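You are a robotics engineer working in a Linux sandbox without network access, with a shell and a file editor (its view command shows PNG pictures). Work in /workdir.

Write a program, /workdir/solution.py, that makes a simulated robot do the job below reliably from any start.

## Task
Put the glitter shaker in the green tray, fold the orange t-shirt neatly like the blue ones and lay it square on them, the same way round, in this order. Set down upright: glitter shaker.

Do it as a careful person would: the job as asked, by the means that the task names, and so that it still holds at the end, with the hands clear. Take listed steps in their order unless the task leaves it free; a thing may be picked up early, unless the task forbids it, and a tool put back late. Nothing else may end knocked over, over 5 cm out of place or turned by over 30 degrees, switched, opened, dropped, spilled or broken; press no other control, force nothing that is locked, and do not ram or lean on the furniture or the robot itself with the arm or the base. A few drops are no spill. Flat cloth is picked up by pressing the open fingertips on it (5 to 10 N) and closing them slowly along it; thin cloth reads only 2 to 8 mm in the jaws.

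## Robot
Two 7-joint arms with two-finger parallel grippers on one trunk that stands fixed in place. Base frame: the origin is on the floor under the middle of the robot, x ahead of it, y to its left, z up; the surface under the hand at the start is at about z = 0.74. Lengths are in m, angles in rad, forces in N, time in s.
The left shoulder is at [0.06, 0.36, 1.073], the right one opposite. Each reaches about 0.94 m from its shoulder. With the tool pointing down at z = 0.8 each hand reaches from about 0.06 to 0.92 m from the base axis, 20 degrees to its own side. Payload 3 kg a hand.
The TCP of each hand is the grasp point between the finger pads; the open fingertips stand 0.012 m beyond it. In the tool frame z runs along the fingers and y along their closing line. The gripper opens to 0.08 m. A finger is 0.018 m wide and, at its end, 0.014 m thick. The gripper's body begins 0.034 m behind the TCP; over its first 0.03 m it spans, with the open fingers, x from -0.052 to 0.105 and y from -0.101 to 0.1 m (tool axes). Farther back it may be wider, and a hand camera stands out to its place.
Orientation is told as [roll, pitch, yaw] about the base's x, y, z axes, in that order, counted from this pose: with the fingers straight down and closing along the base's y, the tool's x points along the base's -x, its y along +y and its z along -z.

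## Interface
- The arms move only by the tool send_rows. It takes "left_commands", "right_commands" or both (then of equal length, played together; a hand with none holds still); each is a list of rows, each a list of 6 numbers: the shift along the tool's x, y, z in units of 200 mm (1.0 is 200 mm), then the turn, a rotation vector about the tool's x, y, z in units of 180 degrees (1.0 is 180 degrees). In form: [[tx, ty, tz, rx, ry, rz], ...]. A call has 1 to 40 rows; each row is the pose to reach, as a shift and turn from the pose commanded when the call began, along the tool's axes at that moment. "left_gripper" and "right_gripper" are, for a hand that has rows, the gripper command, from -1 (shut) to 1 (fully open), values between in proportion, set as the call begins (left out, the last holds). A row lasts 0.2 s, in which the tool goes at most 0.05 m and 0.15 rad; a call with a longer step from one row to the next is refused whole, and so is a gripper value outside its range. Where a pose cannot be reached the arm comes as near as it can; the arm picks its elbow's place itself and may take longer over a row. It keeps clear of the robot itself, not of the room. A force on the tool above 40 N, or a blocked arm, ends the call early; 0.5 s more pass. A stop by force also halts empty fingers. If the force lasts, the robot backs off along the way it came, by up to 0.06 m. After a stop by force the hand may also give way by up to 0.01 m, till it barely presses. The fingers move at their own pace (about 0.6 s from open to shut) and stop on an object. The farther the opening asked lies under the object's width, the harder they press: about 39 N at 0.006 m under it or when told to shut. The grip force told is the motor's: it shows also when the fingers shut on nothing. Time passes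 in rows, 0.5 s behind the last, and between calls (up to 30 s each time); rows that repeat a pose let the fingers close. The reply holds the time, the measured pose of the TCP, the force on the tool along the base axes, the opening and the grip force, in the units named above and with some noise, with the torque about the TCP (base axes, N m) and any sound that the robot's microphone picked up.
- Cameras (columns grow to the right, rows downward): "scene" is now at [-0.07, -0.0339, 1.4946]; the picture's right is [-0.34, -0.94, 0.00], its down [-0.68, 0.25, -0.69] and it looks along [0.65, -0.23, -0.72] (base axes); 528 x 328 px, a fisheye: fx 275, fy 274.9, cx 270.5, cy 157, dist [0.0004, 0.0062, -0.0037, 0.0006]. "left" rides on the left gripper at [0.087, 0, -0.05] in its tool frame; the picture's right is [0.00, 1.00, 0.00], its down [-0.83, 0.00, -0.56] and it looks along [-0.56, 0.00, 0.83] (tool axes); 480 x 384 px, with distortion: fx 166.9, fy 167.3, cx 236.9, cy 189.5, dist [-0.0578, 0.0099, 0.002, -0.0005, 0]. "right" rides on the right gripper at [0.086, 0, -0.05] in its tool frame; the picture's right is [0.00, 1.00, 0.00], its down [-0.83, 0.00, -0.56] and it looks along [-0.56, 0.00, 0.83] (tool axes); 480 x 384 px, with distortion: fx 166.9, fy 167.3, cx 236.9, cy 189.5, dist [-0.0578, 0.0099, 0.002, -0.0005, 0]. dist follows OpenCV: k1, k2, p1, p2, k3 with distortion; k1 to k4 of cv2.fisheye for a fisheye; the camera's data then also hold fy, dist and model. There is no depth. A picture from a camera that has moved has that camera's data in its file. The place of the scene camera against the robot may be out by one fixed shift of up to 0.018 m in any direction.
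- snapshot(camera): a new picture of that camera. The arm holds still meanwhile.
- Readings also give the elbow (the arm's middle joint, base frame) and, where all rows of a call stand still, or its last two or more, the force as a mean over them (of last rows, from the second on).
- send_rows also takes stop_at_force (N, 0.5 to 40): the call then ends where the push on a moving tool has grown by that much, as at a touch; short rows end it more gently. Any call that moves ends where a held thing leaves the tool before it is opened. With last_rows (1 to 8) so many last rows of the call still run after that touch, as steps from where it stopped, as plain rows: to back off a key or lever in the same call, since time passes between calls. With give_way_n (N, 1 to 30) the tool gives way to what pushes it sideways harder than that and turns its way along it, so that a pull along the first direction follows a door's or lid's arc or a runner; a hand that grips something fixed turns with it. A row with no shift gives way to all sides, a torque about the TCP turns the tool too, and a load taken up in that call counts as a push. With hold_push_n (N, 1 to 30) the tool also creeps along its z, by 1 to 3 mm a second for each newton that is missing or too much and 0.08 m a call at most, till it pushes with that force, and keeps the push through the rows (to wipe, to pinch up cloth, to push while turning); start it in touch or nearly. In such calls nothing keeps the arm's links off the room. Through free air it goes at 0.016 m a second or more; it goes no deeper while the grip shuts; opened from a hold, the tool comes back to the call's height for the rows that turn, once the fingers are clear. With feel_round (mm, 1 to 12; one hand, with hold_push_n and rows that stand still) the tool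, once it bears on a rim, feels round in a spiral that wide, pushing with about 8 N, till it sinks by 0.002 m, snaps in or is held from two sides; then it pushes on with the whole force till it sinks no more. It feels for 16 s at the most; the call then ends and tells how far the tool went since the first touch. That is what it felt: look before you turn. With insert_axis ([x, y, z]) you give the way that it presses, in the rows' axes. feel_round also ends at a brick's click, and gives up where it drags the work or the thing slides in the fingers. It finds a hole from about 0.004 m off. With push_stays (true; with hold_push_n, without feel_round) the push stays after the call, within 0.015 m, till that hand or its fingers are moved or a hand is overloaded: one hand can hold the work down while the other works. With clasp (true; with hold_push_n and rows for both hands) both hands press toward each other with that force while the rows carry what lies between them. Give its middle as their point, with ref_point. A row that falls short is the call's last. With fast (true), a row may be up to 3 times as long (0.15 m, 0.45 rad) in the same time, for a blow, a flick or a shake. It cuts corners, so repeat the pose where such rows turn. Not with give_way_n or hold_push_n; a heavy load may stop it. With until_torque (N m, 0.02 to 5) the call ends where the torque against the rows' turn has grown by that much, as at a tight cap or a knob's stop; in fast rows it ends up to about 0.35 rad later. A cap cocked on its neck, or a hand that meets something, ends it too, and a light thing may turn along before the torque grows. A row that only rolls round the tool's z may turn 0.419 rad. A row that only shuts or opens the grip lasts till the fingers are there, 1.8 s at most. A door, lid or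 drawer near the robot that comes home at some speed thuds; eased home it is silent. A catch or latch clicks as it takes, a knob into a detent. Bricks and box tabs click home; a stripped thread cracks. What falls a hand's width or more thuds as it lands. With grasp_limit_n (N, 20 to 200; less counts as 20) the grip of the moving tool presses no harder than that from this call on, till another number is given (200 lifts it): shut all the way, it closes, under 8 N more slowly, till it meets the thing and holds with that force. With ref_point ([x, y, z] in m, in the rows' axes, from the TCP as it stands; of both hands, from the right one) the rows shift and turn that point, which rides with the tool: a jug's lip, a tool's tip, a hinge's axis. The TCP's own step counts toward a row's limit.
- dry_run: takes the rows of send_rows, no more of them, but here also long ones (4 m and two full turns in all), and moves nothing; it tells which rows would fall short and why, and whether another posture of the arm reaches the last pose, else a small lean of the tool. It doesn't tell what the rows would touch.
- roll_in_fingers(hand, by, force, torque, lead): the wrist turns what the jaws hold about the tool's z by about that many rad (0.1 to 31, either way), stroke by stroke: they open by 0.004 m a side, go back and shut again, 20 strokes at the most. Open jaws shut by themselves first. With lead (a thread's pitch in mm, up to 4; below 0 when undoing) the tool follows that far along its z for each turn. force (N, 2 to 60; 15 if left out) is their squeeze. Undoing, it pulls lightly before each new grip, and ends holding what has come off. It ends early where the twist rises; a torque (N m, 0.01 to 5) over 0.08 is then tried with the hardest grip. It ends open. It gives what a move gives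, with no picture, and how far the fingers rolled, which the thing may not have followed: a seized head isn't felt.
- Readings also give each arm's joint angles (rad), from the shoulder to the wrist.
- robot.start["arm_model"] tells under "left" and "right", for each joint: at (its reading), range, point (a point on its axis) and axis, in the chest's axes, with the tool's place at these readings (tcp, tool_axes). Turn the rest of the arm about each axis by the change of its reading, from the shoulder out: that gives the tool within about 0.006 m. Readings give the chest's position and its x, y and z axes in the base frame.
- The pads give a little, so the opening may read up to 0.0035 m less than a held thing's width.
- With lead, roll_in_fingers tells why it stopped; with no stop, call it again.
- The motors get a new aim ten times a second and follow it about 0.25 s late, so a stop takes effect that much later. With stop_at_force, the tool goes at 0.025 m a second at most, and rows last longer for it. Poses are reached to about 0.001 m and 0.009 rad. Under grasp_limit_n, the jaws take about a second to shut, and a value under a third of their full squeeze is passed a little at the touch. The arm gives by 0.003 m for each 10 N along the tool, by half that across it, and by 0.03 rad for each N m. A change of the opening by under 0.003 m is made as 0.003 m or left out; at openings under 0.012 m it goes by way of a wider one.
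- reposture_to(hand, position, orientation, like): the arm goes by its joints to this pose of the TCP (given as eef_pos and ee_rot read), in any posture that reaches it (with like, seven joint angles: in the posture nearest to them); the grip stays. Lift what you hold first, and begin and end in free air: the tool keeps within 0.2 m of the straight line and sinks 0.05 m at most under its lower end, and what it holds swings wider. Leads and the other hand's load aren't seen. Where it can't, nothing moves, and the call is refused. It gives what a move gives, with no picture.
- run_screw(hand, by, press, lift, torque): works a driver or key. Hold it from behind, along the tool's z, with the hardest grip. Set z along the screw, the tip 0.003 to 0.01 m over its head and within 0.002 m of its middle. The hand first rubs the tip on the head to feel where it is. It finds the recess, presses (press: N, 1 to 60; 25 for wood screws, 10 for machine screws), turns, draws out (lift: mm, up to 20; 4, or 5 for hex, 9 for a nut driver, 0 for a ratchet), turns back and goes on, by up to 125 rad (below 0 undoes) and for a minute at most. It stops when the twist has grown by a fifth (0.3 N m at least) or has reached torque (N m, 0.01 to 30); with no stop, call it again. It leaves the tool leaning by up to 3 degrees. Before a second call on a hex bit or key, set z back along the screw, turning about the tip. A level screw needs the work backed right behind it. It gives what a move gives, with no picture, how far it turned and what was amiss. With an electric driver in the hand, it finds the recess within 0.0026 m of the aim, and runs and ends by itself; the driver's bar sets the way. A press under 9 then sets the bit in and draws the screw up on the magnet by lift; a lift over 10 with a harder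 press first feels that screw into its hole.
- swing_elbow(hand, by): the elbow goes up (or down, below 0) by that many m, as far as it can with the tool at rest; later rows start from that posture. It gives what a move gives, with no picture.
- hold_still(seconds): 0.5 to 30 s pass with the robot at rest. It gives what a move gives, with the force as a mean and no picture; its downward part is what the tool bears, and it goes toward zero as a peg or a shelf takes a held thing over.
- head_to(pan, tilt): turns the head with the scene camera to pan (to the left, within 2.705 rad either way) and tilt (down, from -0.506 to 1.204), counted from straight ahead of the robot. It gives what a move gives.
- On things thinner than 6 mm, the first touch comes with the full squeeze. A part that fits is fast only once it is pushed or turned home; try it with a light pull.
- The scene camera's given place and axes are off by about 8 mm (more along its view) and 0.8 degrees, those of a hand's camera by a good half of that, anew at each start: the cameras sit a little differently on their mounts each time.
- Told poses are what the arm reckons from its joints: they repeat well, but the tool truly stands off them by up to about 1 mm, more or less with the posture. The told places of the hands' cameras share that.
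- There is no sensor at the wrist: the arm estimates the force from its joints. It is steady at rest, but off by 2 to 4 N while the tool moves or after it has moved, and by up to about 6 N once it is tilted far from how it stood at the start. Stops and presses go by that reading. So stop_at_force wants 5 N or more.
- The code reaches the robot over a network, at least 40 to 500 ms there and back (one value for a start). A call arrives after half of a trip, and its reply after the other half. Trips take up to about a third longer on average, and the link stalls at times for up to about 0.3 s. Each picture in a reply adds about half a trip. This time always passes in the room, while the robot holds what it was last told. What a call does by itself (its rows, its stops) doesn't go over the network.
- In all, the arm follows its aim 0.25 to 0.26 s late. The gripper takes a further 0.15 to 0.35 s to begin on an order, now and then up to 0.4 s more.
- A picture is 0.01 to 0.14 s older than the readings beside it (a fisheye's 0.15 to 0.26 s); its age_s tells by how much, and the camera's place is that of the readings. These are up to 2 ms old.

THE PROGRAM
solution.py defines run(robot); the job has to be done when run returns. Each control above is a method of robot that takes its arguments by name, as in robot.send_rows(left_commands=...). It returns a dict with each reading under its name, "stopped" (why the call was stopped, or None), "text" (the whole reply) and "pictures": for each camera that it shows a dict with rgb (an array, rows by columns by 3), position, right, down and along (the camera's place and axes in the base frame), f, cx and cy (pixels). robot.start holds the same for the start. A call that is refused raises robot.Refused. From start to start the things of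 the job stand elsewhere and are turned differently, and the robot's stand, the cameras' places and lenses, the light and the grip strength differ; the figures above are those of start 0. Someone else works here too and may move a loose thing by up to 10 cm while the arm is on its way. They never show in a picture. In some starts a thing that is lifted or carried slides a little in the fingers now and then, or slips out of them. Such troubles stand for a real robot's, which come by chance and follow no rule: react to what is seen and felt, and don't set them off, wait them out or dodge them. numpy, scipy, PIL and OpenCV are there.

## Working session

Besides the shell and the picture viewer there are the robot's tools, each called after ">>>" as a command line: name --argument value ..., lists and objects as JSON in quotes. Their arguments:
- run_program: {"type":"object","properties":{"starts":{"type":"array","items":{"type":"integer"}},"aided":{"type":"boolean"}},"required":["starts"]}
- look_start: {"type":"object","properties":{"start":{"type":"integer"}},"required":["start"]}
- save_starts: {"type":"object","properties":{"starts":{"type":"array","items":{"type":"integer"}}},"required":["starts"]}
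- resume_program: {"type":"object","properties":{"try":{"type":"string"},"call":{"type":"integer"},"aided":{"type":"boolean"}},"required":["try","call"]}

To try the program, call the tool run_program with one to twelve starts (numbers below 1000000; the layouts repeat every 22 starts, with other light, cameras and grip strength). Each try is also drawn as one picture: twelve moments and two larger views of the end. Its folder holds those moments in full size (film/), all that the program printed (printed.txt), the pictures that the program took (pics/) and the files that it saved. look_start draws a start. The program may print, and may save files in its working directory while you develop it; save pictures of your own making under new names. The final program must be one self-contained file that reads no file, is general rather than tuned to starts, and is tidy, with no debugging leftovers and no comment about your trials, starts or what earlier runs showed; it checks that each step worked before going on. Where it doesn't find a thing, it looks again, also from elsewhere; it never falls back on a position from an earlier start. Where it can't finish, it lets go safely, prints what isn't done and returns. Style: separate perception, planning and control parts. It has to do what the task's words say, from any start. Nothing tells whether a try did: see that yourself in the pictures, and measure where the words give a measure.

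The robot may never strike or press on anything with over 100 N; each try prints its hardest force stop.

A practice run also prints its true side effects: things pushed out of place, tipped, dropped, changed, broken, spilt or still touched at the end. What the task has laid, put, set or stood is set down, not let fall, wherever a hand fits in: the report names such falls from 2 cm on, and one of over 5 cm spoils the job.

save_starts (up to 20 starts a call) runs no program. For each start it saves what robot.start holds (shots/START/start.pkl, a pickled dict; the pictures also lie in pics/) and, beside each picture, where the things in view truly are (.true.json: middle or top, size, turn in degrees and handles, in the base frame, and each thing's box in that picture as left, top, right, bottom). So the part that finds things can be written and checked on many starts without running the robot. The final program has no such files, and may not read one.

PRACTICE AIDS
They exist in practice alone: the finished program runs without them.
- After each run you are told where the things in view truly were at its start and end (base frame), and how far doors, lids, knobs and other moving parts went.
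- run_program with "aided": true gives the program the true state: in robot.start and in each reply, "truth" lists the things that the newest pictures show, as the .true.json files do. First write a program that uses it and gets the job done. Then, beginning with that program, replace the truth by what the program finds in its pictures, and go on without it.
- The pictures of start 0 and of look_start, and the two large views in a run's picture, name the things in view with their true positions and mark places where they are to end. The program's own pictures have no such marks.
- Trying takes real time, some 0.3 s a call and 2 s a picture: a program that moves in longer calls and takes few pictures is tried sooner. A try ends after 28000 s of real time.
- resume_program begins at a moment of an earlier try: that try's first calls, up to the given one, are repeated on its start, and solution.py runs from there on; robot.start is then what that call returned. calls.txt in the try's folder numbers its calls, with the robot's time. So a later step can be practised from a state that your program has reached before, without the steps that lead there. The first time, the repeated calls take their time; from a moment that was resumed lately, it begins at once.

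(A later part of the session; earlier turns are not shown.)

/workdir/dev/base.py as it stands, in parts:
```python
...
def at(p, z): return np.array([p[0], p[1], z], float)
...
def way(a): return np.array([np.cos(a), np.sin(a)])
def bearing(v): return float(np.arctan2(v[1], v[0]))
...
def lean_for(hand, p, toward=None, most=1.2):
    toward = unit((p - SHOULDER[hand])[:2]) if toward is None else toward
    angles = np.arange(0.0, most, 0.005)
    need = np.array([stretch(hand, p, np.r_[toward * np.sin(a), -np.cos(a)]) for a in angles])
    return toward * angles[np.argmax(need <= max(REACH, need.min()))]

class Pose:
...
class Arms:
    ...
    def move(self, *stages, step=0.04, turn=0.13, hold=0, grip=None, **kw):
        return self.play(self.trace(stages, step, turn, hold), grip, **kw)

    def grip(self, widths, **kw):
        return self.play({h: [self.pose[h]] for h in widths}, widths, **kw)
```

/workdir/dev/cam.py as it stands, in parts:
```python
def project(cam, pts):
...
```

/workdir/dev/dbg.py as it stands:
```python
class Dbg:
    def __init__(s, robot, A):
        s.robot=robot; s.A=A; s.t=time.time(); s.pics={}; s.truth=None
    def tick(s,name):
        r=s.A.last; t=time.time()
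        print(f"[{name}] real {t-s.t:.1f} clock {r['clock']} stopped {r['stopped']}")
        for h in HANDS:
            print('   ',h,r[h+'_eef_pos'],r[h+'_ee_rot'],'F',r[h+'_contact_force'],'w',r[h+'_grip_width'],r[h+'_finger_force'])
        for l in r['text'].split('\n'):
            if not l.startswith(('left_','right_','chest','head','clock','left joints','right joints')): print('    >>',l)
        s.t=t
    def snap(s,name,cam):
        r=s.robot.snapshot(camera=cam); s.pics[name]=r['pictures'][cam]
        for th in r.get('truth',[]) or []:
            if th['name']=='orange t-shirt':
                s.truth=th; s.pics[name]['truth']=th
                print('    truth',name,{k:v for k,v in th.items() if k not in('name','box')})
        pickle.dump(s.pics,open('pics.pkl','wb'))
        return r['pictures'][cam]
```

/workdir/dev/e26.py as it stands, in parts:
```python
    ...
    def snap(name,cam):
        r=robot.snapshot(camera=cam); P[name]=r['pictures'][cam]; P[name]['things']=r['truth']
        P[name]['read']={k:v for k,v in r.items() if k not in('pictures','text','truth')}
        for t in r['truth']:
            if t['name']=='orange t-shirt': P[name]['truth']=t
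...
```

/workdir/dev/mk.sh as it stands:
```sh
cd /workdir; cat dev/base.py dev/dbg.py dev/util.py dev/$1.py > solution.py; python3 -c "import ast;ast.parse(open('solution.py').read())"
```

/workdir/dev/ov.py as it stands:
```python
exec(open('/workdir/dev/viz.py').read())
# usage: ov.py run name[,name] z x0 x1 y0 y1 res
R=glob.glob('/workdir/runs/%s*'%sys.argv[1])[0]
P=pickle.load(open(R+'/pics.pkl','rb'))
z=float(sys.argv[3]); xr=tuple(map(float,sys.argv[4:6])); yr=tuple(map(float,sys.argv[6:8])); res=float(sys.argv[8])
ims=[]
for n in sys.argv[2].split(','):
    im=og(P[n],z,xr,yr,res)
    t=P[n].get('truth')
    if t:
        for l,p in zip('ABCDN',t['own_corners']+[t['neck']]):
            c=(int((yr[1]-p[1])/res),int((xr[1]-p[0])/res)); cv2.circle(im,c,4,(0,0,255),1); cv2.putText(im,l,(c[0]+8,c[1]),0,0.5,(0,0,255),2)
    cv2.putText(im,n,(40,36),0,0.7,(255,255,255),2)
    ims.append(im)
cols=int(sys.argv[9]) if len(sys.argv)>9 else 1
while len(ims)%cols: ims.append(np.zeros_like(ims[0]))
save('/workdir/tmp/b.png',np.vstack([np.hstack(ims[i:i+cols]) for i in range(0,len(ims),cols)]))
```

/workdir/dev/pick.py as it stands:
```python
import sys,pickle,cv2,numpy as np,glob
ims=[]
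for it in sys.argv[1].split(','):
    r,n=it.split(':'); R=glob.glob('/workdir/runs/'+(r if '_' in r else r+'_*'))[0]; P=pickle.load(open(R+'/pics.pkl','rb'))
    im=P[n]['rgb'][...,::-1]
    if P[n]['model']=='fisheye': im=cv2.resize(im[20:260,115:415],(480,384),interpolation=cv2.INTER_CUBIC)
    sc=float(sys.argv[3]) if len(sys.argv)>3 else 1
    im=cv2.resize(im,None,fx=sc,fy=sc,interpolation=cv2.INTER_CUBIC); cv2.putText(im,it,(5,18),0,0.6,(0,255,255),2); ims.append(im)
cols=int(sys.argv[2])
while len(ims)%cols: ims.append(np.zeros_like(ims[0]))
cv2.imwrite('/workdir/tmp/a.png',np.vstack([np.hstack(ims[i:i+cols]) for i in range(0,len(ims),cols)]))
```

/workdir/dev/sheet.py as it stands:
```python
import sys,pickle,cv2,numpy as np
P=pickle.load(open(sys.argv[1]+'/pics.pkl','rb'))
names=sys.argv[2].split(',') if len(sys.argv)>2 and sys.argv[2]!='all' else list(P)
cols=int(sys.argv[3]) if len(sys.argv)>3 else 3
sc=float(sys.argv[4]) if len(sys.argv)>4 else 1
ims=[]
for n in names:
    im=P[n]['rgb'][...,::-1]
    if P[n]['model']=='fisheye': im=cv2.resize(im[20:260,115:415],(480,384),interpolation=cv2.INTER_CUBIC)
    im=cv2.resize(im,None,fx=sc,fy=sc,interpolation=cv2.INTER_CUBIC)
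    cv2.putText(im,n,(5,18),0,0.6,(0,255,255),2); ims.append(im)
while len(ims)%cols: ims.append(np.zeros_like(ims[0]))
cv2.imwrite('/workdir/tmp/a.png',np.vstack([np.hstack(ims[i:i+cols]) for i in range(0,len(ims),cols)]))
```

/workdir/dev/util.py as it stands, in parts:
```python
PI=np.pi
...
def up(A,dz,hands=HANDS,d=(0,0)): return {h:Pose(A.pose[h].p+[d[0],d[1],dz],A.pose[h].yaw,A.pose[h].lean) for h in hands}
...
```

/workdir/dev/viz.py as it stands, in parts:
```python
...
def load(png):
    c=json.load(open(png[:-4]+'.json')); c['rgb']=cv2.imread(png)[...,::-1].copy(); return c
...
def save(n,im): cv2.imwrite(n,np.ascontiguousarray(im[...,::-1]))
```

```bash
cd /workdir; cat dev/viz.py; python3 - <<'E'
import pickle,glob
for r in ['011','013','018','021','022','023','028','030','034']:
    try:
        P=pickle.load(open(glob.glob('runs/%s_*'%r)[0]+'/pics.pkl','rb')); print(r,list(P))
    except Exception as e: print(r,e)
E
python3 dev/pick.py 011:r1,013:l5,018:l5,023:r5,028:r6,034:l1 3
```

```text
import numpy as np, cv2, json, pickle, glob, os, sys
exec(open('/workdir/dev/cam.py').read())
def load(png):
    c=json.load(open(png[:-4]+'.json')); c['rgb']=cv2.imread(png)[...,::-1].copy(); return c
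def grid(im,xr,yr,res,step=0.05):
    im=np.ascontiguousarray(im)
    for x in np.arange(np.ceil(xr[0]/step)*step,xr[1],step):
        r=int(round((xr[1]-x)/res)); cv2.putText(im,'%.2f'%x,(0,r+4),0,0.4,(255,255,0),1)
        for y in np.arange(np.ceil(yr[0]/step)*step,yr[1],step):
            c=int(round((yr[1]-y)/res)); cv2.drawMarker(im,(c,r),(0,255,255),cv2.MARKER_CROSS,5)
    for y in np.arange(np.ceil(yr[0]/step)*step,yr[1],step):
        c=int(round((yr[1]-y)/res)); cv2.putText(im,'%.2f'%y,(c-16,12),0,0.4,(255,255,0),1)
    return im
def og(cam,z,xr,yr,res,step=0.05): return grid(ortho(cam,z,xr,yr,res),xr,yr,res,step)
def save(n,im): cv2.imwrite(n,np.ascontiguousarray(im[...,::-1]))
011 ['s0', 'r1', 's1', 'r2', 'r3', 's3', 's4', 's5', 'l5', 'r5', 'l8', 's8']
013 ['s3', 's4', 'l4', 'r4', 'l5', 'r5', 's5']
018 ['l1', 'r1', 'l5', 'r5']
021 ['s2', 'l3']
022 ['s2', 'l3']
023 ['l1', 'r1', 's2', 's3', 'l3', 's4', 'r5', 's5']
028 ['p0', 'l1', 'p1', 'l2', 'r2', 's3', 's4', 'l5', 'r6', 's6', 'p2']
030 ['p3', 's']
034 ['l1', 'l2', 'r2']
```

View /workdir/tmp/a.png

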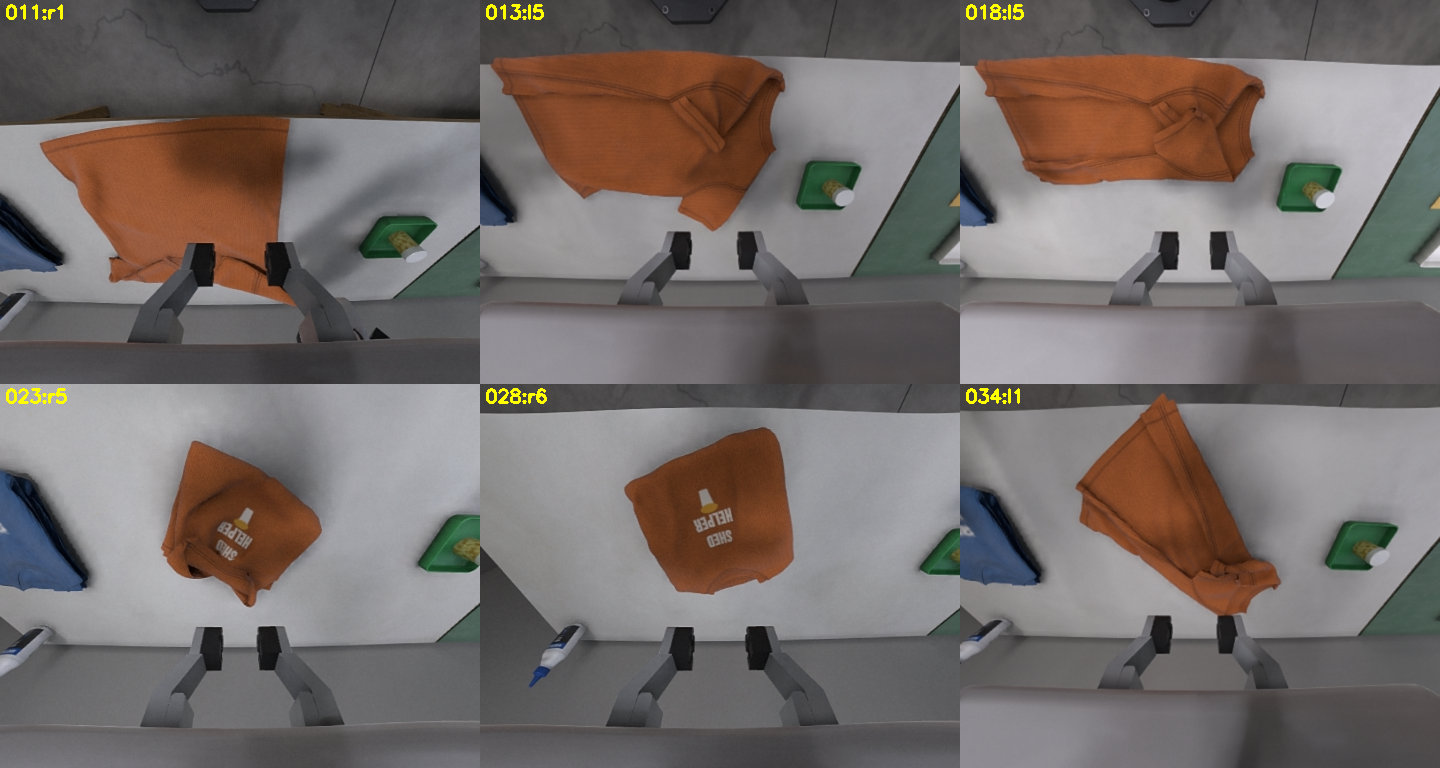

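```bash
cd /workdir; tail -25 runs/023_start0/calls.txt | cut -c1-150; cat dev/e22.py; python3 dev/pick.py 022:l3,023:l1,023:r1,023:s2,023:s3,023:l3 3
```

```text
50 94.9 s snapshot
51 99.3 s send_rows
52 104.9 s send_rows
53 109.1 s send_rows
54 112.3 s send_rows
55 114.6 s send_rows
56 118.8 s send_rows
57 118.9 s snapshot
58 123.0 s send_rows
59 128.5 s send_rows
60 130.1 s send_rows
61 135.6 s send_rows
62 135.7 s snapshot
63 135.8 s snapshot
64 138.8 s send_rows
65 138.9 s snapshot
66 142.1 s send_rows
67 142.2 s snapshot
68 142.3 s snapshot
69 145.7 s send_rows
70 145.8 s snapshot
71 151.4 s send_rows
72 158.6 s send_rows
73 158.7 s snapshot
74 158.8 s snapshot
def run(robot):
    A = Arms(robot); D=Dbg(robot,A)
    n0=np.array([0.615,0.185]); n1=np.array([0.61,0.08]); T=np.radians(60); z=0.7535
    def two(s,z=z,**k):
        th=T*s; n=n0+(n1-n0)*s**1.2+np.array([0.02*np.sin(PI*s),0]); r=n-0.25*way(PI/2+th)
        yr=PI/2+th
        ln=lean_for('right',at(r,0.7535),-way(yr)) if s>0.25 else np.zeros(2)
        return dict(left=Pose(at(n,z),-PI/2+th,[0,0]),right=Pose(at(r,z),yr,ln),**k)
    A.move(two(0,0.82),step=0.048,grip={'left':0.03,'right':0.06})
    A.move(two(0),step=0.02); D.tick('touch')
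    ok=A.move(*[two(s) for s in np.arange(1,11)/10],step=0.03); D.tick('turn')
    A.move(up(A,0.08),dict(right=Pose([0.62,-0.4,0.95],PI/2)),dict(left=Pose([0.68,0.05,1.0],0,[-0.1,0])),step=0.048)
    D.snap('l1','left'); t=D.truth
    N=np.array(t['neck'][:2]); hem=(np.array(t['own_corners'][0][:2])+np.array(t['own_corners'][1][:2]))/2
    a=bearing(hem-N); e=way(a); n=way(a+PI/2); print(N,hem,np.degrees(a),np.linalg.norm(hem-N))
    Y=dict(left=a-PI/2,right=a+PI/2)
    def pair(c,z,hs=0.078,**k):
        l=at(c+n*hs,z); r=at(c-n*hs,z)
        return dict(left=Pose(l,Y['left']),right=Pose(r,Y['right'],lean_for('right',r)+n*0.06),**k)
    g=N+e*0.028
    A.move(dict(left=pair(g,0.88)['left']),pair(g,0.84),step=0.048,grip={'left':0.03,'right':0.03})
    if not A.move(pair(g,0.753),step=0.02): return
    D.tick('touch')
    A.grip({'left':0,'right':0}); D.tick('shut'); D.snap('l2','left'); D.snap('r2','right')
    cr=N+e*0.025; r=0.215
    if not A.move(pair(g-0.02*e,0.785),pair(cr-0.205*e,0.82),step=0.03): return
    D.tick('drag'); D.snap('s2','scene')
    if not A.move(*[pair(cr-e*r*np.cos(s),0.757+r*np.sin(s)*0.75) for s in (0.7,1.1,1.5,1.9,2.3,2.7)],pair(cr+e*0.205,0.775),step=0.03): return
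    D.tick('fold'); D.snap('s3','scene')
    A.grip({'left':0.03,'right':0.03})
    A.move(up(A,0,d=e*0.025),up(A,0.08,d=e*0.02),dict(left=Pose([0.66,0.14,1.0],0),right=Pose([0.66,-0.42,1.0],0)),step=0.04); D.tick('look')
    D.snap('l4','left')
```

View /workdir/tmp/a.png

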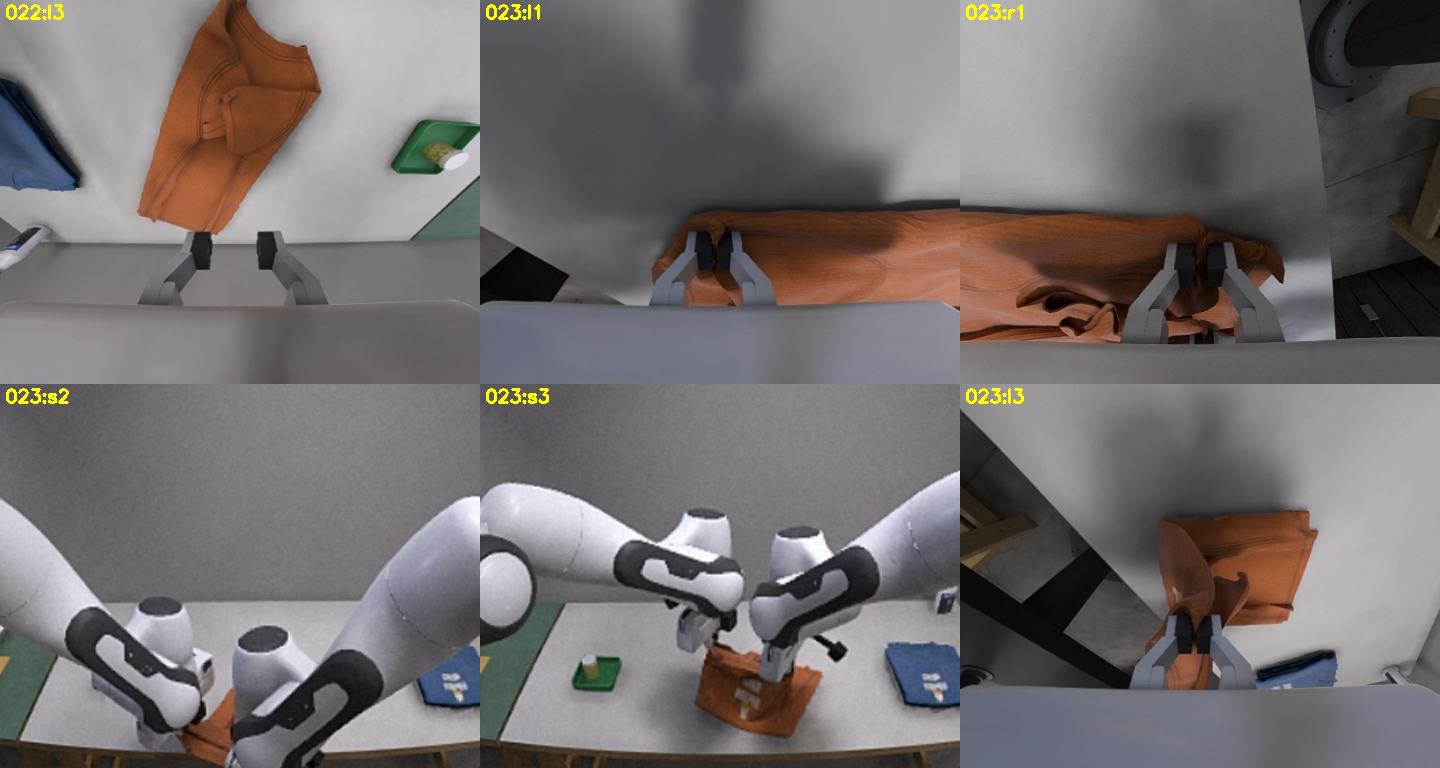

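```bash
cd /workdir; cat > dev/e30.py <<'E'
def run(robot):
    A = Arms(robot); D=Dbg(robot,A)
    a=np.radians(-26); e=way(a); g=np.array([0.6155,-0.001])
    def pair(c,a,z,hs=0.082,**k):
        n=way(a+PI/2); l=at(c+n*hs,z); r=at(c-n*hs,z)
        return dict(left=Pose(l,a-PI/2,lean_for('left',l)-n*0.05),right=Pose(r,a+PI/2,lean_for('right',r)+n*0.05),**k)
    if not A.move(pair(g,a,0.82),pair(g+0.06*e,a,0.98),pair(g+0.14*e,a/2,1.12),pair(np.array([0.78,-0.05]),0,1.21,hold=3),step=0.04): return
    D.tick('hang'); D.snap('s1','scene'); D.snap('l1','left'); D.snap('r1','right')
    def P(d,z,**k): return pair(np.array([0.80+d,-0.05]),0,z,**k)
    if not A.move(P(0,1.18,hold=2),P(-0.02,1.15),P(-0.10,1.10),P(-0.22,0.99),P(-0.25,0.955),step=0.03): return
    D.tick('low'); D.snap('s2','scene'); D.snap('l2','left')
    if not A.move(P(-0.2,0.95),P(-0.12,0.92),P(-0.05,0.86),P(-0.015,0.80),P(-0.01,0.775),step=0.03): return
    D.tick('fold'); D.snap('l3','left')
    A.grip({'left':0.03,'right':0.03})
    A.move(P(0.015,0.785),P(0.015,0.86),dict(left=Pose([0.6,0.3,1.0],0),right=Pose([0.66,-0.05,1.0],0))); D.snap('r4','right')
E
bash dev/mk.sh e30
```

```text
(no output)
```

>>> resume_program --try "023" --call 61 --aided true

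```text
refused: try: one of 031_start2, 031_start9, 031_start1, 031_start7, 031_start8, 031_start3, 031_start0, 031_start5, 031_start4, 032_start0, 033_start0, 034_start0
```

```bash
cd /workdir; sed -n 50,64p runs/034_start0/calls.txt; cat > dev/e30.py <<'E'
def run(robot):
    A = Arms(robot); D=Dbg(robot,A)
    n0=np.array([0.615,0.185]); n1=np.array([0.61,0.08]); T=np.radians(60); z=0.7535
    def two(s,z=z,**k):
        th=T*s; n=n0+(n1-n0)*s**1.2+np.array([0.02*np.sin(PI*s),0]); r=n-0.25*way(PI/2+th)
        yr=PI/2+th
        ln=lean_for('right',at(r,0.7535),-way(yr)) if s>0.25 else np.zeros(2)
        return dict(left=Pose(at(n,z),-PI/2+th,[0,0]),right=Pose(at(r,z),yr,ln),**k)
    A.move(two(0,0.82),step=0.048,grip={'left':0.03,'right':0.06})
    A.move(two(0),step=0.02); D.tick('touch')
    ok=A.move(*[two(s) for s in np.arange(1,11)/10],step=0.03); D.tick('turn')
    A.move(up(A,0.08),dict(right=Pose([0.62,-0.4,0.95],PI/2)),dict(left=Pose([0.68,0.05,1.0],0,[-0.1,0])),step=0.048)
    D.snap('l0','left'); t=D.truth
    N=np.array(t['neck'][:2]); hem=(np.array(t['own_corners'][0][:2])+np.array(t['own_corners'][1][:2]))/2
    a=bearing(hem-N); e=way(a); n=way(a+PI/2); print(N,hem,np.degrees(a),np.linalg.norm(hem-N))
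    def pair(c,a,z,hs=0.084,**k):
        n=way(a+PI/2); l=at(c+n*hs,z); r=at(c-n*hs,z)
        return dict(left=Pose(l,a-PI/2,lean_for('left',l)-n*0.05),right=Pose(r,a+PI/2,lean_for('right',r)+n*0.05),**k)
    g=N+e*0.022
    A.move(dict(left=pair(g,a,0.88)['left']),pair(g,a,0.84),step=0.048,grip={'left':0.055,'right':0.055})
    D.snap('lp','left'); D.snap('rp','right')
    if not A.move(pair(g,a,0.753),step=0.02): return
    D.tick('touch')
    A.grip({'left':0,'right':0}); D.tick('shut'); D.snap('lq','left'); D.snap('rq','right')
    if not A.move(pair(g,a,0.82),pair(g+0.06*e,a,0.98),pair(g+0.14*e,a/2,1.12),pair(np.array([0.78,-0.05]),0,1.21,hold=3),step=0.04): return
    D.tick('hang'); D.snap('s1','scene'); D.snap('l1','left'); D.snap('r1','right')
    def P(d,z,**k): return pair(np.array([0.80+d,-0.05]),0,z,**k)
    if not A.move(P(0,1.19,hold=2),P(-0.02,1.16),P(-0.10,1.11),P(-0.22,1.0),P(-0.25,0.965),step=0.03): return
    D.tick('low'); D.snap('s2','scene'); D.snap('l2','left')
    if not A.move(P(-0.2,0.955),P(-0.12,0.92),P(-0.05,0.86),P(-0.015,0.80),P(-0.01,0.775),step=0.03): return
    D.tick('fold'); D.snap('l3','left')
    A.grip({'left':0.03,'right':0.03})
    A.move(P(0.015,0.785),P(0.015,0.86),dict(left=Pose([0.6,0.3,1.0],0),right=Pose([0.66,-0.05,1.0],0))); D.snap('r4','right')
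E
bash dev/mk.sh e30
```

```text
50 94.9 s snapshot
51 99.3 s send_rows
52 104.9 s send_rows
53 109.1 s send_rows
54 112.3 s send_rows
55 114.8 s send_rows
56 118.2 s send_rows
57 123.4 s send_rows
58 123.5 s snapshot
59 128.1 s send_rows
60 129.7 s send_rows
61 132.4 s send_rows
62 132.5 s snapshot
63 132.6 s snapshot
64 134.6 s send_rows
```

>>> resume_program --try "034_start0" --call 53 --aided true

```text
start 0: the program ran to its end; ended at 152 s after 24 calls; force stops 0; side effects: none; picture: runs/035_start0/film.png
truly, at the start (base frame, m): glitter shaker middle [0.706, -0.282, 0.766], turned 119.0 degrees; green tray top [0.74, 0.353, 0.744], turned -93.0 degrees; orange t-shirt middle [0.704, 0.06, 0.75], its own corners (two of the hem, then the upper outer ends) [[0.644, 0.157, 0.767], [0.622, 0.117, 0.742], [0.71, 0.245, 0.758], [0.664, -0.209, 0.741]], the middle of its top edge [0.67, -0.019, 0.772], 42% lying open; small tray middle [0.74, 0.353, 0.752], turned -93.0 degrees
truly, at the end (base frame, m): glitter shaker middle [0.746, 0.376, 0.77], turned 120.0 degrees; green tray top [0.741, 0.361, 0.744], turned -91.0 degrees; orange t-shirt middle [0.727, -0.049, 0.753], its own corners (two of the hem, then the upper outer ends) [[0.832, 0.011, 0.756], [0.834, -0.164, 0.754], [0.72, -0.021, 0.75], [0.754, -0.013, 0.756]], the middle of its top edge [0.843, -0.051, 0.742], 31% lying open; small tray middle [0.741, 0.361, 0.752], turned -91.0 degrees
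6, -0.05, 1.125]], 'lies_open': 0.09, 'neck': [0.751, -0.048, 1.202]}
    truth l1 {'centre': [0.79, -0.049, 1.02], 'corners': [[0.774, 0.056, 1.204], [0.745, -0.117, 1.197], [0.832, -0.16, 0.775], [0.822, 0.032, 0.882]], 'top_z': 1.224, 'own_corners': [[0.81, -0.032, 0.779], [0.834, -0.138, 0.771], [0.813, -0.009, 1.081], [0.815, -0.05, 1.125]], 'lies_open': 0.09, 'neck': [0.751, -0.048, 1.201]}
    truth r1 {'centre': [0.79, -0.05, 1.02], 'corners': [[0.801, 0.051, 1.147], [0.774, 0.056, 1.204], [0.745, -0.117, 1.197], [0.833, -0.165, 0.776]], 'top_z': 1.224, 'own_corners': [[0.8, -0.038, 0.78], [0.838, -0.143, 0.771], [0.811, -0.008, 1.081], [0.816, -0.05, 1.124]], 'lies_open': 0.09, 'neck': [0.751, -0.048, 1.202]}
[low] real 23.9 clock 141.7 stopped None
    left [0.5489, 0.0336, 0.9647] [0.007, -0.045, -1.567] F [-1.4, -1.0, -0.6] w 0.0046 38.4
    right [0.5501, -0.1329, 0.966] [0.0, -0.051, 1.567] F [1.0, -1.1, 0.9] w 0.0027 39.0
    truth s2 {'centre': [0.634, -0.049, 0.819], 'corners': [[0.547, 0.062, 0.943], [0.513, -0.114, 0.957], [0.828, -0.184, 0.745], [0.829, 0.051, 0.76]], 'top_z': 0.979, 'own_corners': [[0.831, 0.009, 0.767], [0.834, -0.164, 0.755], [0.601, -0.021, 0.83], [0.596, -0.035, 0.873]], 'lies_open': 0.38, 'neck': [0.521, -0.045, 0.954]}
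    truth l2 {'centre': [0.634, -0.049, 0.819], 'corners': [[0.547, 0.062, 0.943], [0.513, -0.114, 0.957], [0.828, -0.184, 0.745], [0.829, 0.051, 0.76]], 'top_z': 0.979, 'own_corners': [[0.831, 0.009, 0.767], [0.834, -0.164, 0.755], [0.599, -0.022, 0.83], [0.593, -0.033, 0.871]], 'lies_open': 0.38, 'neck': [0.521, -0.046, 0.954]}
[fold] real 24.7 clock 145.3 stopped None
    left [0.7904, 0.0342, 0.7758] [0.063, -0.073, -1.576] F [-0.6, 0.9, 1.0] w 0.0046 38.9
    right [0.7896, -0.1343, 0.7752] [0.0, -0.051, 1.565] F [0.4, -1.8, 1.1] w 0.0027 38.9
    truth l3 {'centre': [0.725, -0.049, 0.754], 'corners': [[0.828, 0.055, 0.742], [0.616, 0.056, 0.749], [0.624, -0.169, 0.749], [0.829, -0.182, 0.748]], 'top_z': 0.792, 'own_corners': [[0.828, 0.01, 0.761], [0.833, -0.161, 0.756], [0.72, -0.021, 0.75], [0.755, -0.013, 0.756]], 'lies_open': 0.29, 'neck': [0.767, -0.047, 0.776]}
    truth r4 {'centre': [0.727, -0.049, 0.753], 'corners': [[0.829, 0.06, 0.755], [0.616, 0.056, 0.748], [0.624, -0.169, 0.749], [0.828, -0.184, 0.746]], 'top_z': 0.778, 'own_corners': [[0.832, 0.011, 0.756], [0.834, -0.164, 0.754], [0.72, -0.021, 0.75], [0.754, -0.013, 0.756]], 'lies_open': 0.31, 'neck': [0.843, -0.051, 0.742]}
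```

```bash
cd /workdir; python3 dev/sheet.py runs/035_start0 l0,lp,rp,lq,rq,s1,l1,r1,s2,l2,l3,r4 4 0.8; python3 dev/ov.py 035 l0,r4 0.752 0.5 1.05 -0.3 0.25 0.001 2
```

```text
(no output)
```

View /workdir/tmp/a.png

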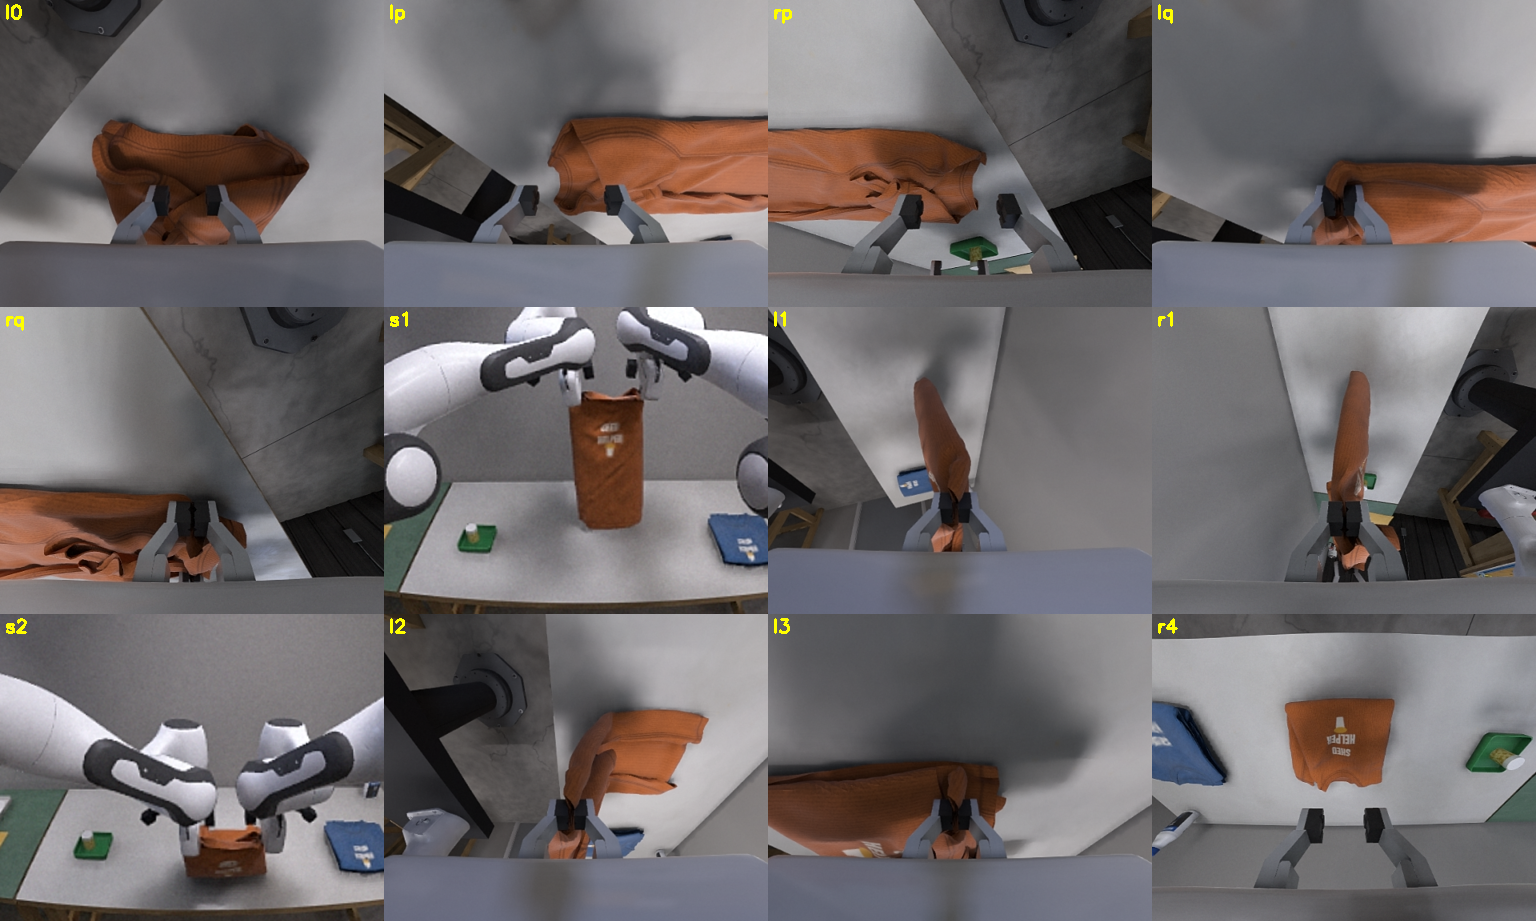

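View /workdir/tmp/b.png

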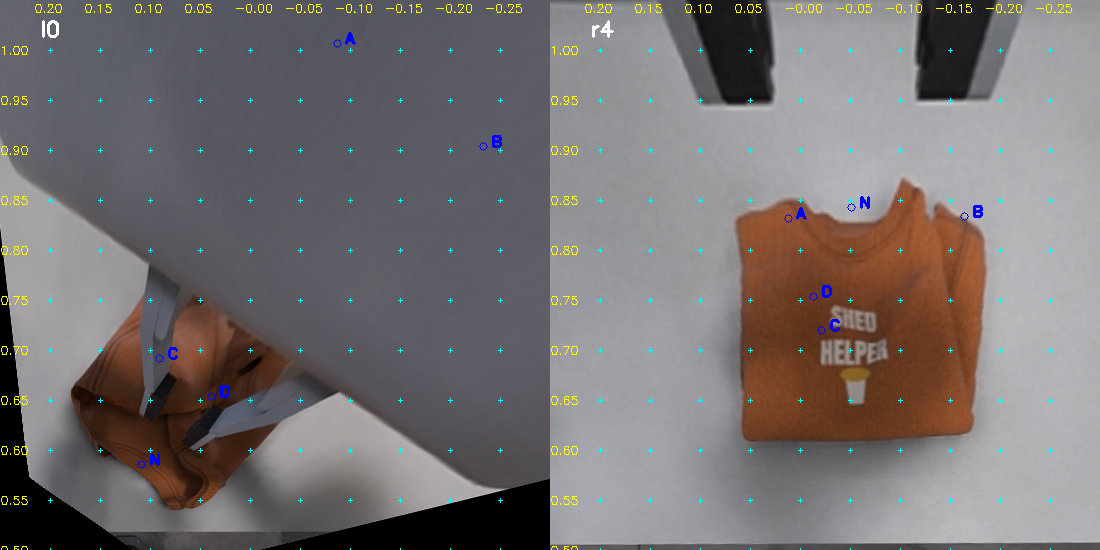

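```bash
cd /workdir; grep -v truth runs/035_start0/printed.txt | cut -c1-330 | head -24; echo; grep -v truth runs/018_start0/printed.txt | tail -7 | cut -c1-330; cat dev/kin.py | head -80
```

```text
[touch] real 9.3 clock 114.6 stopped None
    left [0.6171, 0.1838, 0.7554] [0.0, -0.003, -1.571] F [-0.2, 0.6, 6.3] w 0.0296 0.1
    right [0.6155, -0.0654, 0.755] [-0.007, 0.002, 1.574] F [-0.7, -0.2, 5.2] w 0.0604 0.8
CUT None ['left hand out of reach, approached as far as the arm can: row 15 (row 15: the arm would meet the other arm; short by 0.004 m and 0.035 rad)']
[turn] real 13.6 clock 118.3 stopped None
    left [0.6171, 0.0896, 0.7553] [-0.004, -0.005, -0.609] F [0.3, 1.7, 5.0] w 0.0298 0.0
    right [0.8234, -0.049, 0.7572] [-0.005, 0.468, 2.569] F [-0.7, -1.5, 6.2] w 0.0604 0.1
    >> left hand out of reach, approached as far as the arm can: row 15 (row 15: the arm would meet the other arm; short by 0.004 m and 0.035 rad)
CUT None ['left hand out of reach, approached as far as the arm can: row 1 (row 1: the arm would meet the other arm; short by 0.01 m and 0.0 rad)']
[0.586 0.109] [ 0.9555 -0.1605] -36.10566513379687 0.45734068264260075
[touch] real 13.3 clock 127.1 stopped None
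    left [0.655, 0.1637, 0.7561] [0.012, -0.044, -2.201] F [-3.0, 0.3, 7.4] w 0.0547 0.0
    right [0.5549, 0.0295, 0.7556] [-0.007, -0.047, 0.937] F [-0.9, 0.0, 6.9] w 0.0553 0.1
[shut] real 27.0 clock 132.7 stopped None
    left [0.6547, 0.1635, 0.7571] [0.009, -0.042, -2.203] F [0.2, -0.8, 6.3] w 0.0065 16.1
    right [0.5556, 0.0285, 0.7556] [0.002, -0.052, 0.941] F [0.8, -1.3, 6.6] w 0.0029 39.4
[hang] real 25.5 clock 137.4 stopped None
    left [0.7777, 0.0324, 1.2104] [0.323, -0.183, -1.604] F [-0.6, 0.6, -1.2] w 0.0046 38.5
    right [0.7803, -0.1336, 1.2097] [-0.19, -0.108, 1.58] F [0.1, -0.3, -0.1] w 0.0027 39.0
[low] real 23.9 clock 141.7 stopped None
    left [0.5489, 0.0336, 0.9647] [0.007, -0.045, -1.567] F [-1.4, -1.0, -0.6] w 0.0046 38.4
    right [0.5501, -0.1329, 0.966] [0.0, -0.051, 1.567] F [1.0, -1.1, 0.9] w 0.0027 39.0
[fold] real 24.7 clock 145.3 stopped None
    left [0.7904, 0.0342, 0.7758] [0.063, -0.073, -1.576] F [-0.6, 0.9, 1.0] w 0.0046 38.9

    right [0.6597, -0.2498, 1.0] [0.002, 0.004, 0.0] F [0.1, -1.4, -0.1] w 0.0203 0.0
(0.0, 0.15) 16 left hand would fall short: row 15 (row 15: the arm would meet the other arm; short by 0.095 m and 0.0 rad; another posture of the arm reaches the last pose) | right hand would fall short: row 14 (row 14: the arm would meet the other arm; short by 0.043 m and 0.
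(0.0, 0.3) 16 every row is in reach
(-0.1, 0.15) 17 left hand would fall short: row 15, 16, 17 (row 15: the arm would meet the other arm; short by 0.096 m and 6.231 rad; another posture of the arm reaches the last pose) | right hand would fall short: row 14 (row 14: the arm would meet the other arm; short by 0.04
(-0.1, 0.3) 17 left hand would fall short: row 15, 16, 17 (row 15: the arm would meet the other arm; short by 0.014 m and 0.925 rad; another posture of the arm reaches the last pose)
(-0.2, 0.15) 18 left hand would fall short: row 15, 16, 17, 18 (row 15: the arm would meet the other arm; short by 0.097 m and 6.213 rad; another posture of the arm reaches the last pose) | right hand would fall short: row 14 (row 14: the arm would meet the other arm; short by 
(-0.2, 0.3) 18 left hand would fall short: row 15, 16, 17, 18 (row 15: joint 7 at its end (1 is at the shoulder); short by 0.012 m and 0.75 rad; another posture of the arm reaches the last pose)
import numpy as np, pickle
from scipy.spatial.transform import Rotation as Rot
from scipy.optimize import least_squares
R0 = np.diag([-1.0, 1.0, -1.0])
class Kin:
    def __init__(s, start, h):
        m=start['arm_model'][h]
        s.at=np.array(m['at']); s.rng=np.array(m['range']); s.pt=np.array(m['point']); s.ax=np.array(m['axis'])
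        s.ax/=np.linalg.norm(s.ax,axis=1)[:,None]
        s.tcp=np.array(m['tcp']); s.Q=np.array(m['tool_axes']).T
        s.ch=np.array(start['chest position'])
    def fk(s,q,all=False):
        R=np.eye(3); t=np.zeros(3); pts=[]
        for i in range(7):
            pts.append(R@s.pt[i]+t+s.ch)
            Ri=Rot.from_rotvec(s.ax[i]*(q[i]-s.at[i])).as_matrix()
            t=t+R@(s.pt[i]-Ri@s.pt[i]); R=R@Ri
        if all: return R@s.tcp+t+s.ch, R@s.Q, pts
        return R@s.tcp+t+s.ch, R@s.Q
    def ik(s,p,Q,q0=None):
        q0=s.at if q0 is None else q0
        def f(q):
            a,B=s.fk(q)
            return np.r_[(a-p)*10, Rot.from_matrix(B@Q.T).as_rotvec()*3,(q-q0)*0.003]
        r=least_squares(f,np.clip(q0,s.rng[:,0]+1e-3,s.rng[:,1]-1e-3),bounds=(s.rng[:,0],s.rng[:,1]))
        a,B=s.fk(r.x)
        return r.x, np.linalg.norm(a-p), Rot.from_matrix(B@Q.T).magnitude()
```

```bash
cd /workdir; cat dev/e26.py; python3 dev/multi.py 031 0,2,5,9 s0,l0,r0,l1,r1 raw 0.62 5
```

```text
def run(robot):
    A = Arms(robot); P={}
    def snap(name,cam):
        r=robot.snapshot(camera=cam); P[name]=r['pictures'][cam]; P[name]['things']=r['truth']
        P[name]['read']={k:v for k,v in r.items() if k not in('pictures','text','truth')}
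        for t in r['truth']:
            if t['name']=='orange t-shirt': P[name]['truth']=t
    A.move(dict(left=Pose([0.62,0.33,1.02],0,[0,0]),right=Pose([0.68,-0.47,1.02],0,[0,0])),step=0.048)
    robot.head_to(pan=0.0,tilt=0.75)
    snap('s0','scene'); snap('l0','left'); snap('r0','right')
    A.move(dict(left=Pose([0.66,0.12,1.04],0,[-0.1,0]),right=Pose([0.66,-0.22,1.04],0,[-0.1,0])),step=0.048)
    snap('l1','left'); snap('r1','right')
    t=P['l1'].get('truth') or P['s0']['truth']; C=np.array(t['own_corners'][2][:2]); Dd=np.array(t['own_corners'][3][:2])
    L,R=(C,Dd) if C[1]>Dd[1] else (Dd,C)
    A.move(dict(left=Pose(at(L+[-0.02,-0.09],0.91),-PI/2),right=Pose(at(R+[0,0.06],0.91),PI/2)),step=0.048)
    snap('l2','left'); snap('r2','right')
    pickle.dump(P,open('pics.pkl','wb'))
```

View /workdir/tmp/b.png

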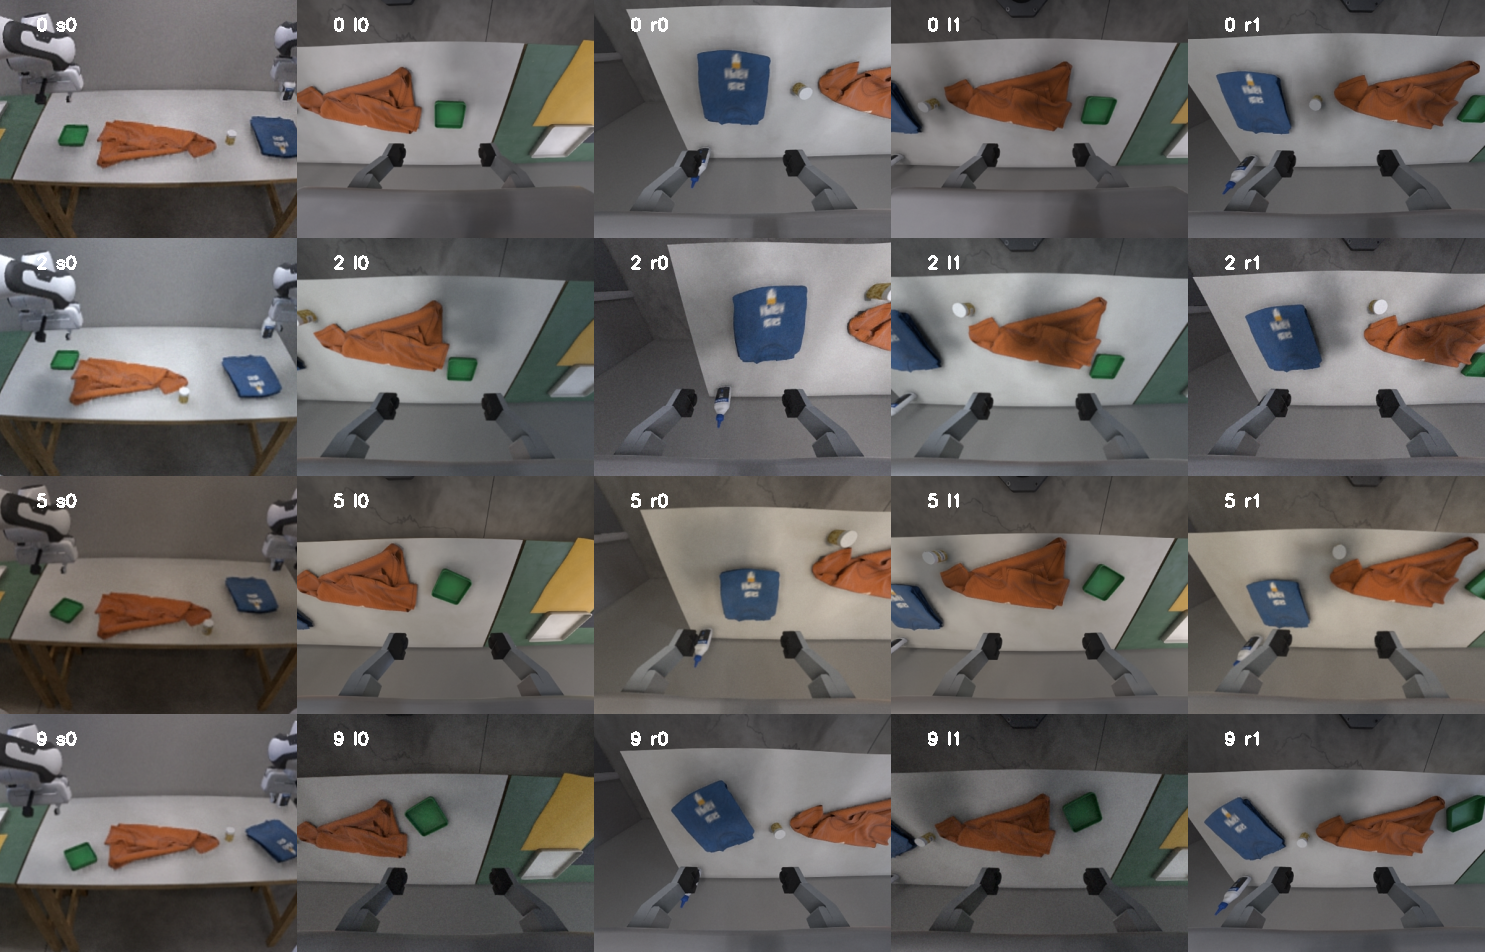

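```bash
cd /workdir; cat > tmp/tips.py <<'E'
exec(open('/workdir/dev/viz.py').read())
from scipy.spatial.transform import Rotation as Rot
DOWN=np.diag([-1.,1,-1])
ims=[]
for s in (0,2,5,9,3,7):
    P=pickle.load(open('runs/031_start%d/pics.pkl'%s,'rb'))
    for n,h in (('l2','left'),('r1','right')):
        c=P[n]; r=c['read']; Q=Rot.from_euler('xyz',r[h+'_ee_rot']).as_matrix()@DOWN; p=np.array(r[h+'_eef_pos'])
        print(s,n,np.round(Q.T@(np.array(c['position'])-p),4),np.round(Q.T@np.array(c['along']),3),round(c['f'],1),c['cx'],c['cy'],r[h+'_grip_width'])
        for sg in (-1,1):
            pts=np.array([[x,sg*y,z] for x in (-0.009,0.009) for y in (0.04,0.054) for z in (0.012,-0.008)])
            uv=project(c,p+pts@Q.T); m=uv.mean(0).astype(int)
            im=cv2.resize(c['rgb'][m[1]-40:m[1]+40,m[0]-40:m[0]+40],None,fx=3,fy=3,interpolation=cv2.INTER_CUBIC)
            for q in uv: cv2.circle(im,tuple(((q-m+40.5)*3).astype(int)),2,(255,0,0),-1)
            ims.append(im)
save('tmp/b.png',np.vstack([np.hstack(ims[i:i+6]) for i in range(0,24,6)]))
E
python3 tmp/tips.py
```

```text
Traceback (most recent call last):
  File "/workdir/tmp/tips.py", line 8, in <module>
    c=P[n]; r=c['read']; Q=Rot.from_euler('xyz',r[h+'_ee_rot']).as_matrix()@DOWN; p=np.array(r[h+'_eef_pos'])
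                                                ~^^^^^^^^^^^^^
KeyError: 'left_ee_rot'
```

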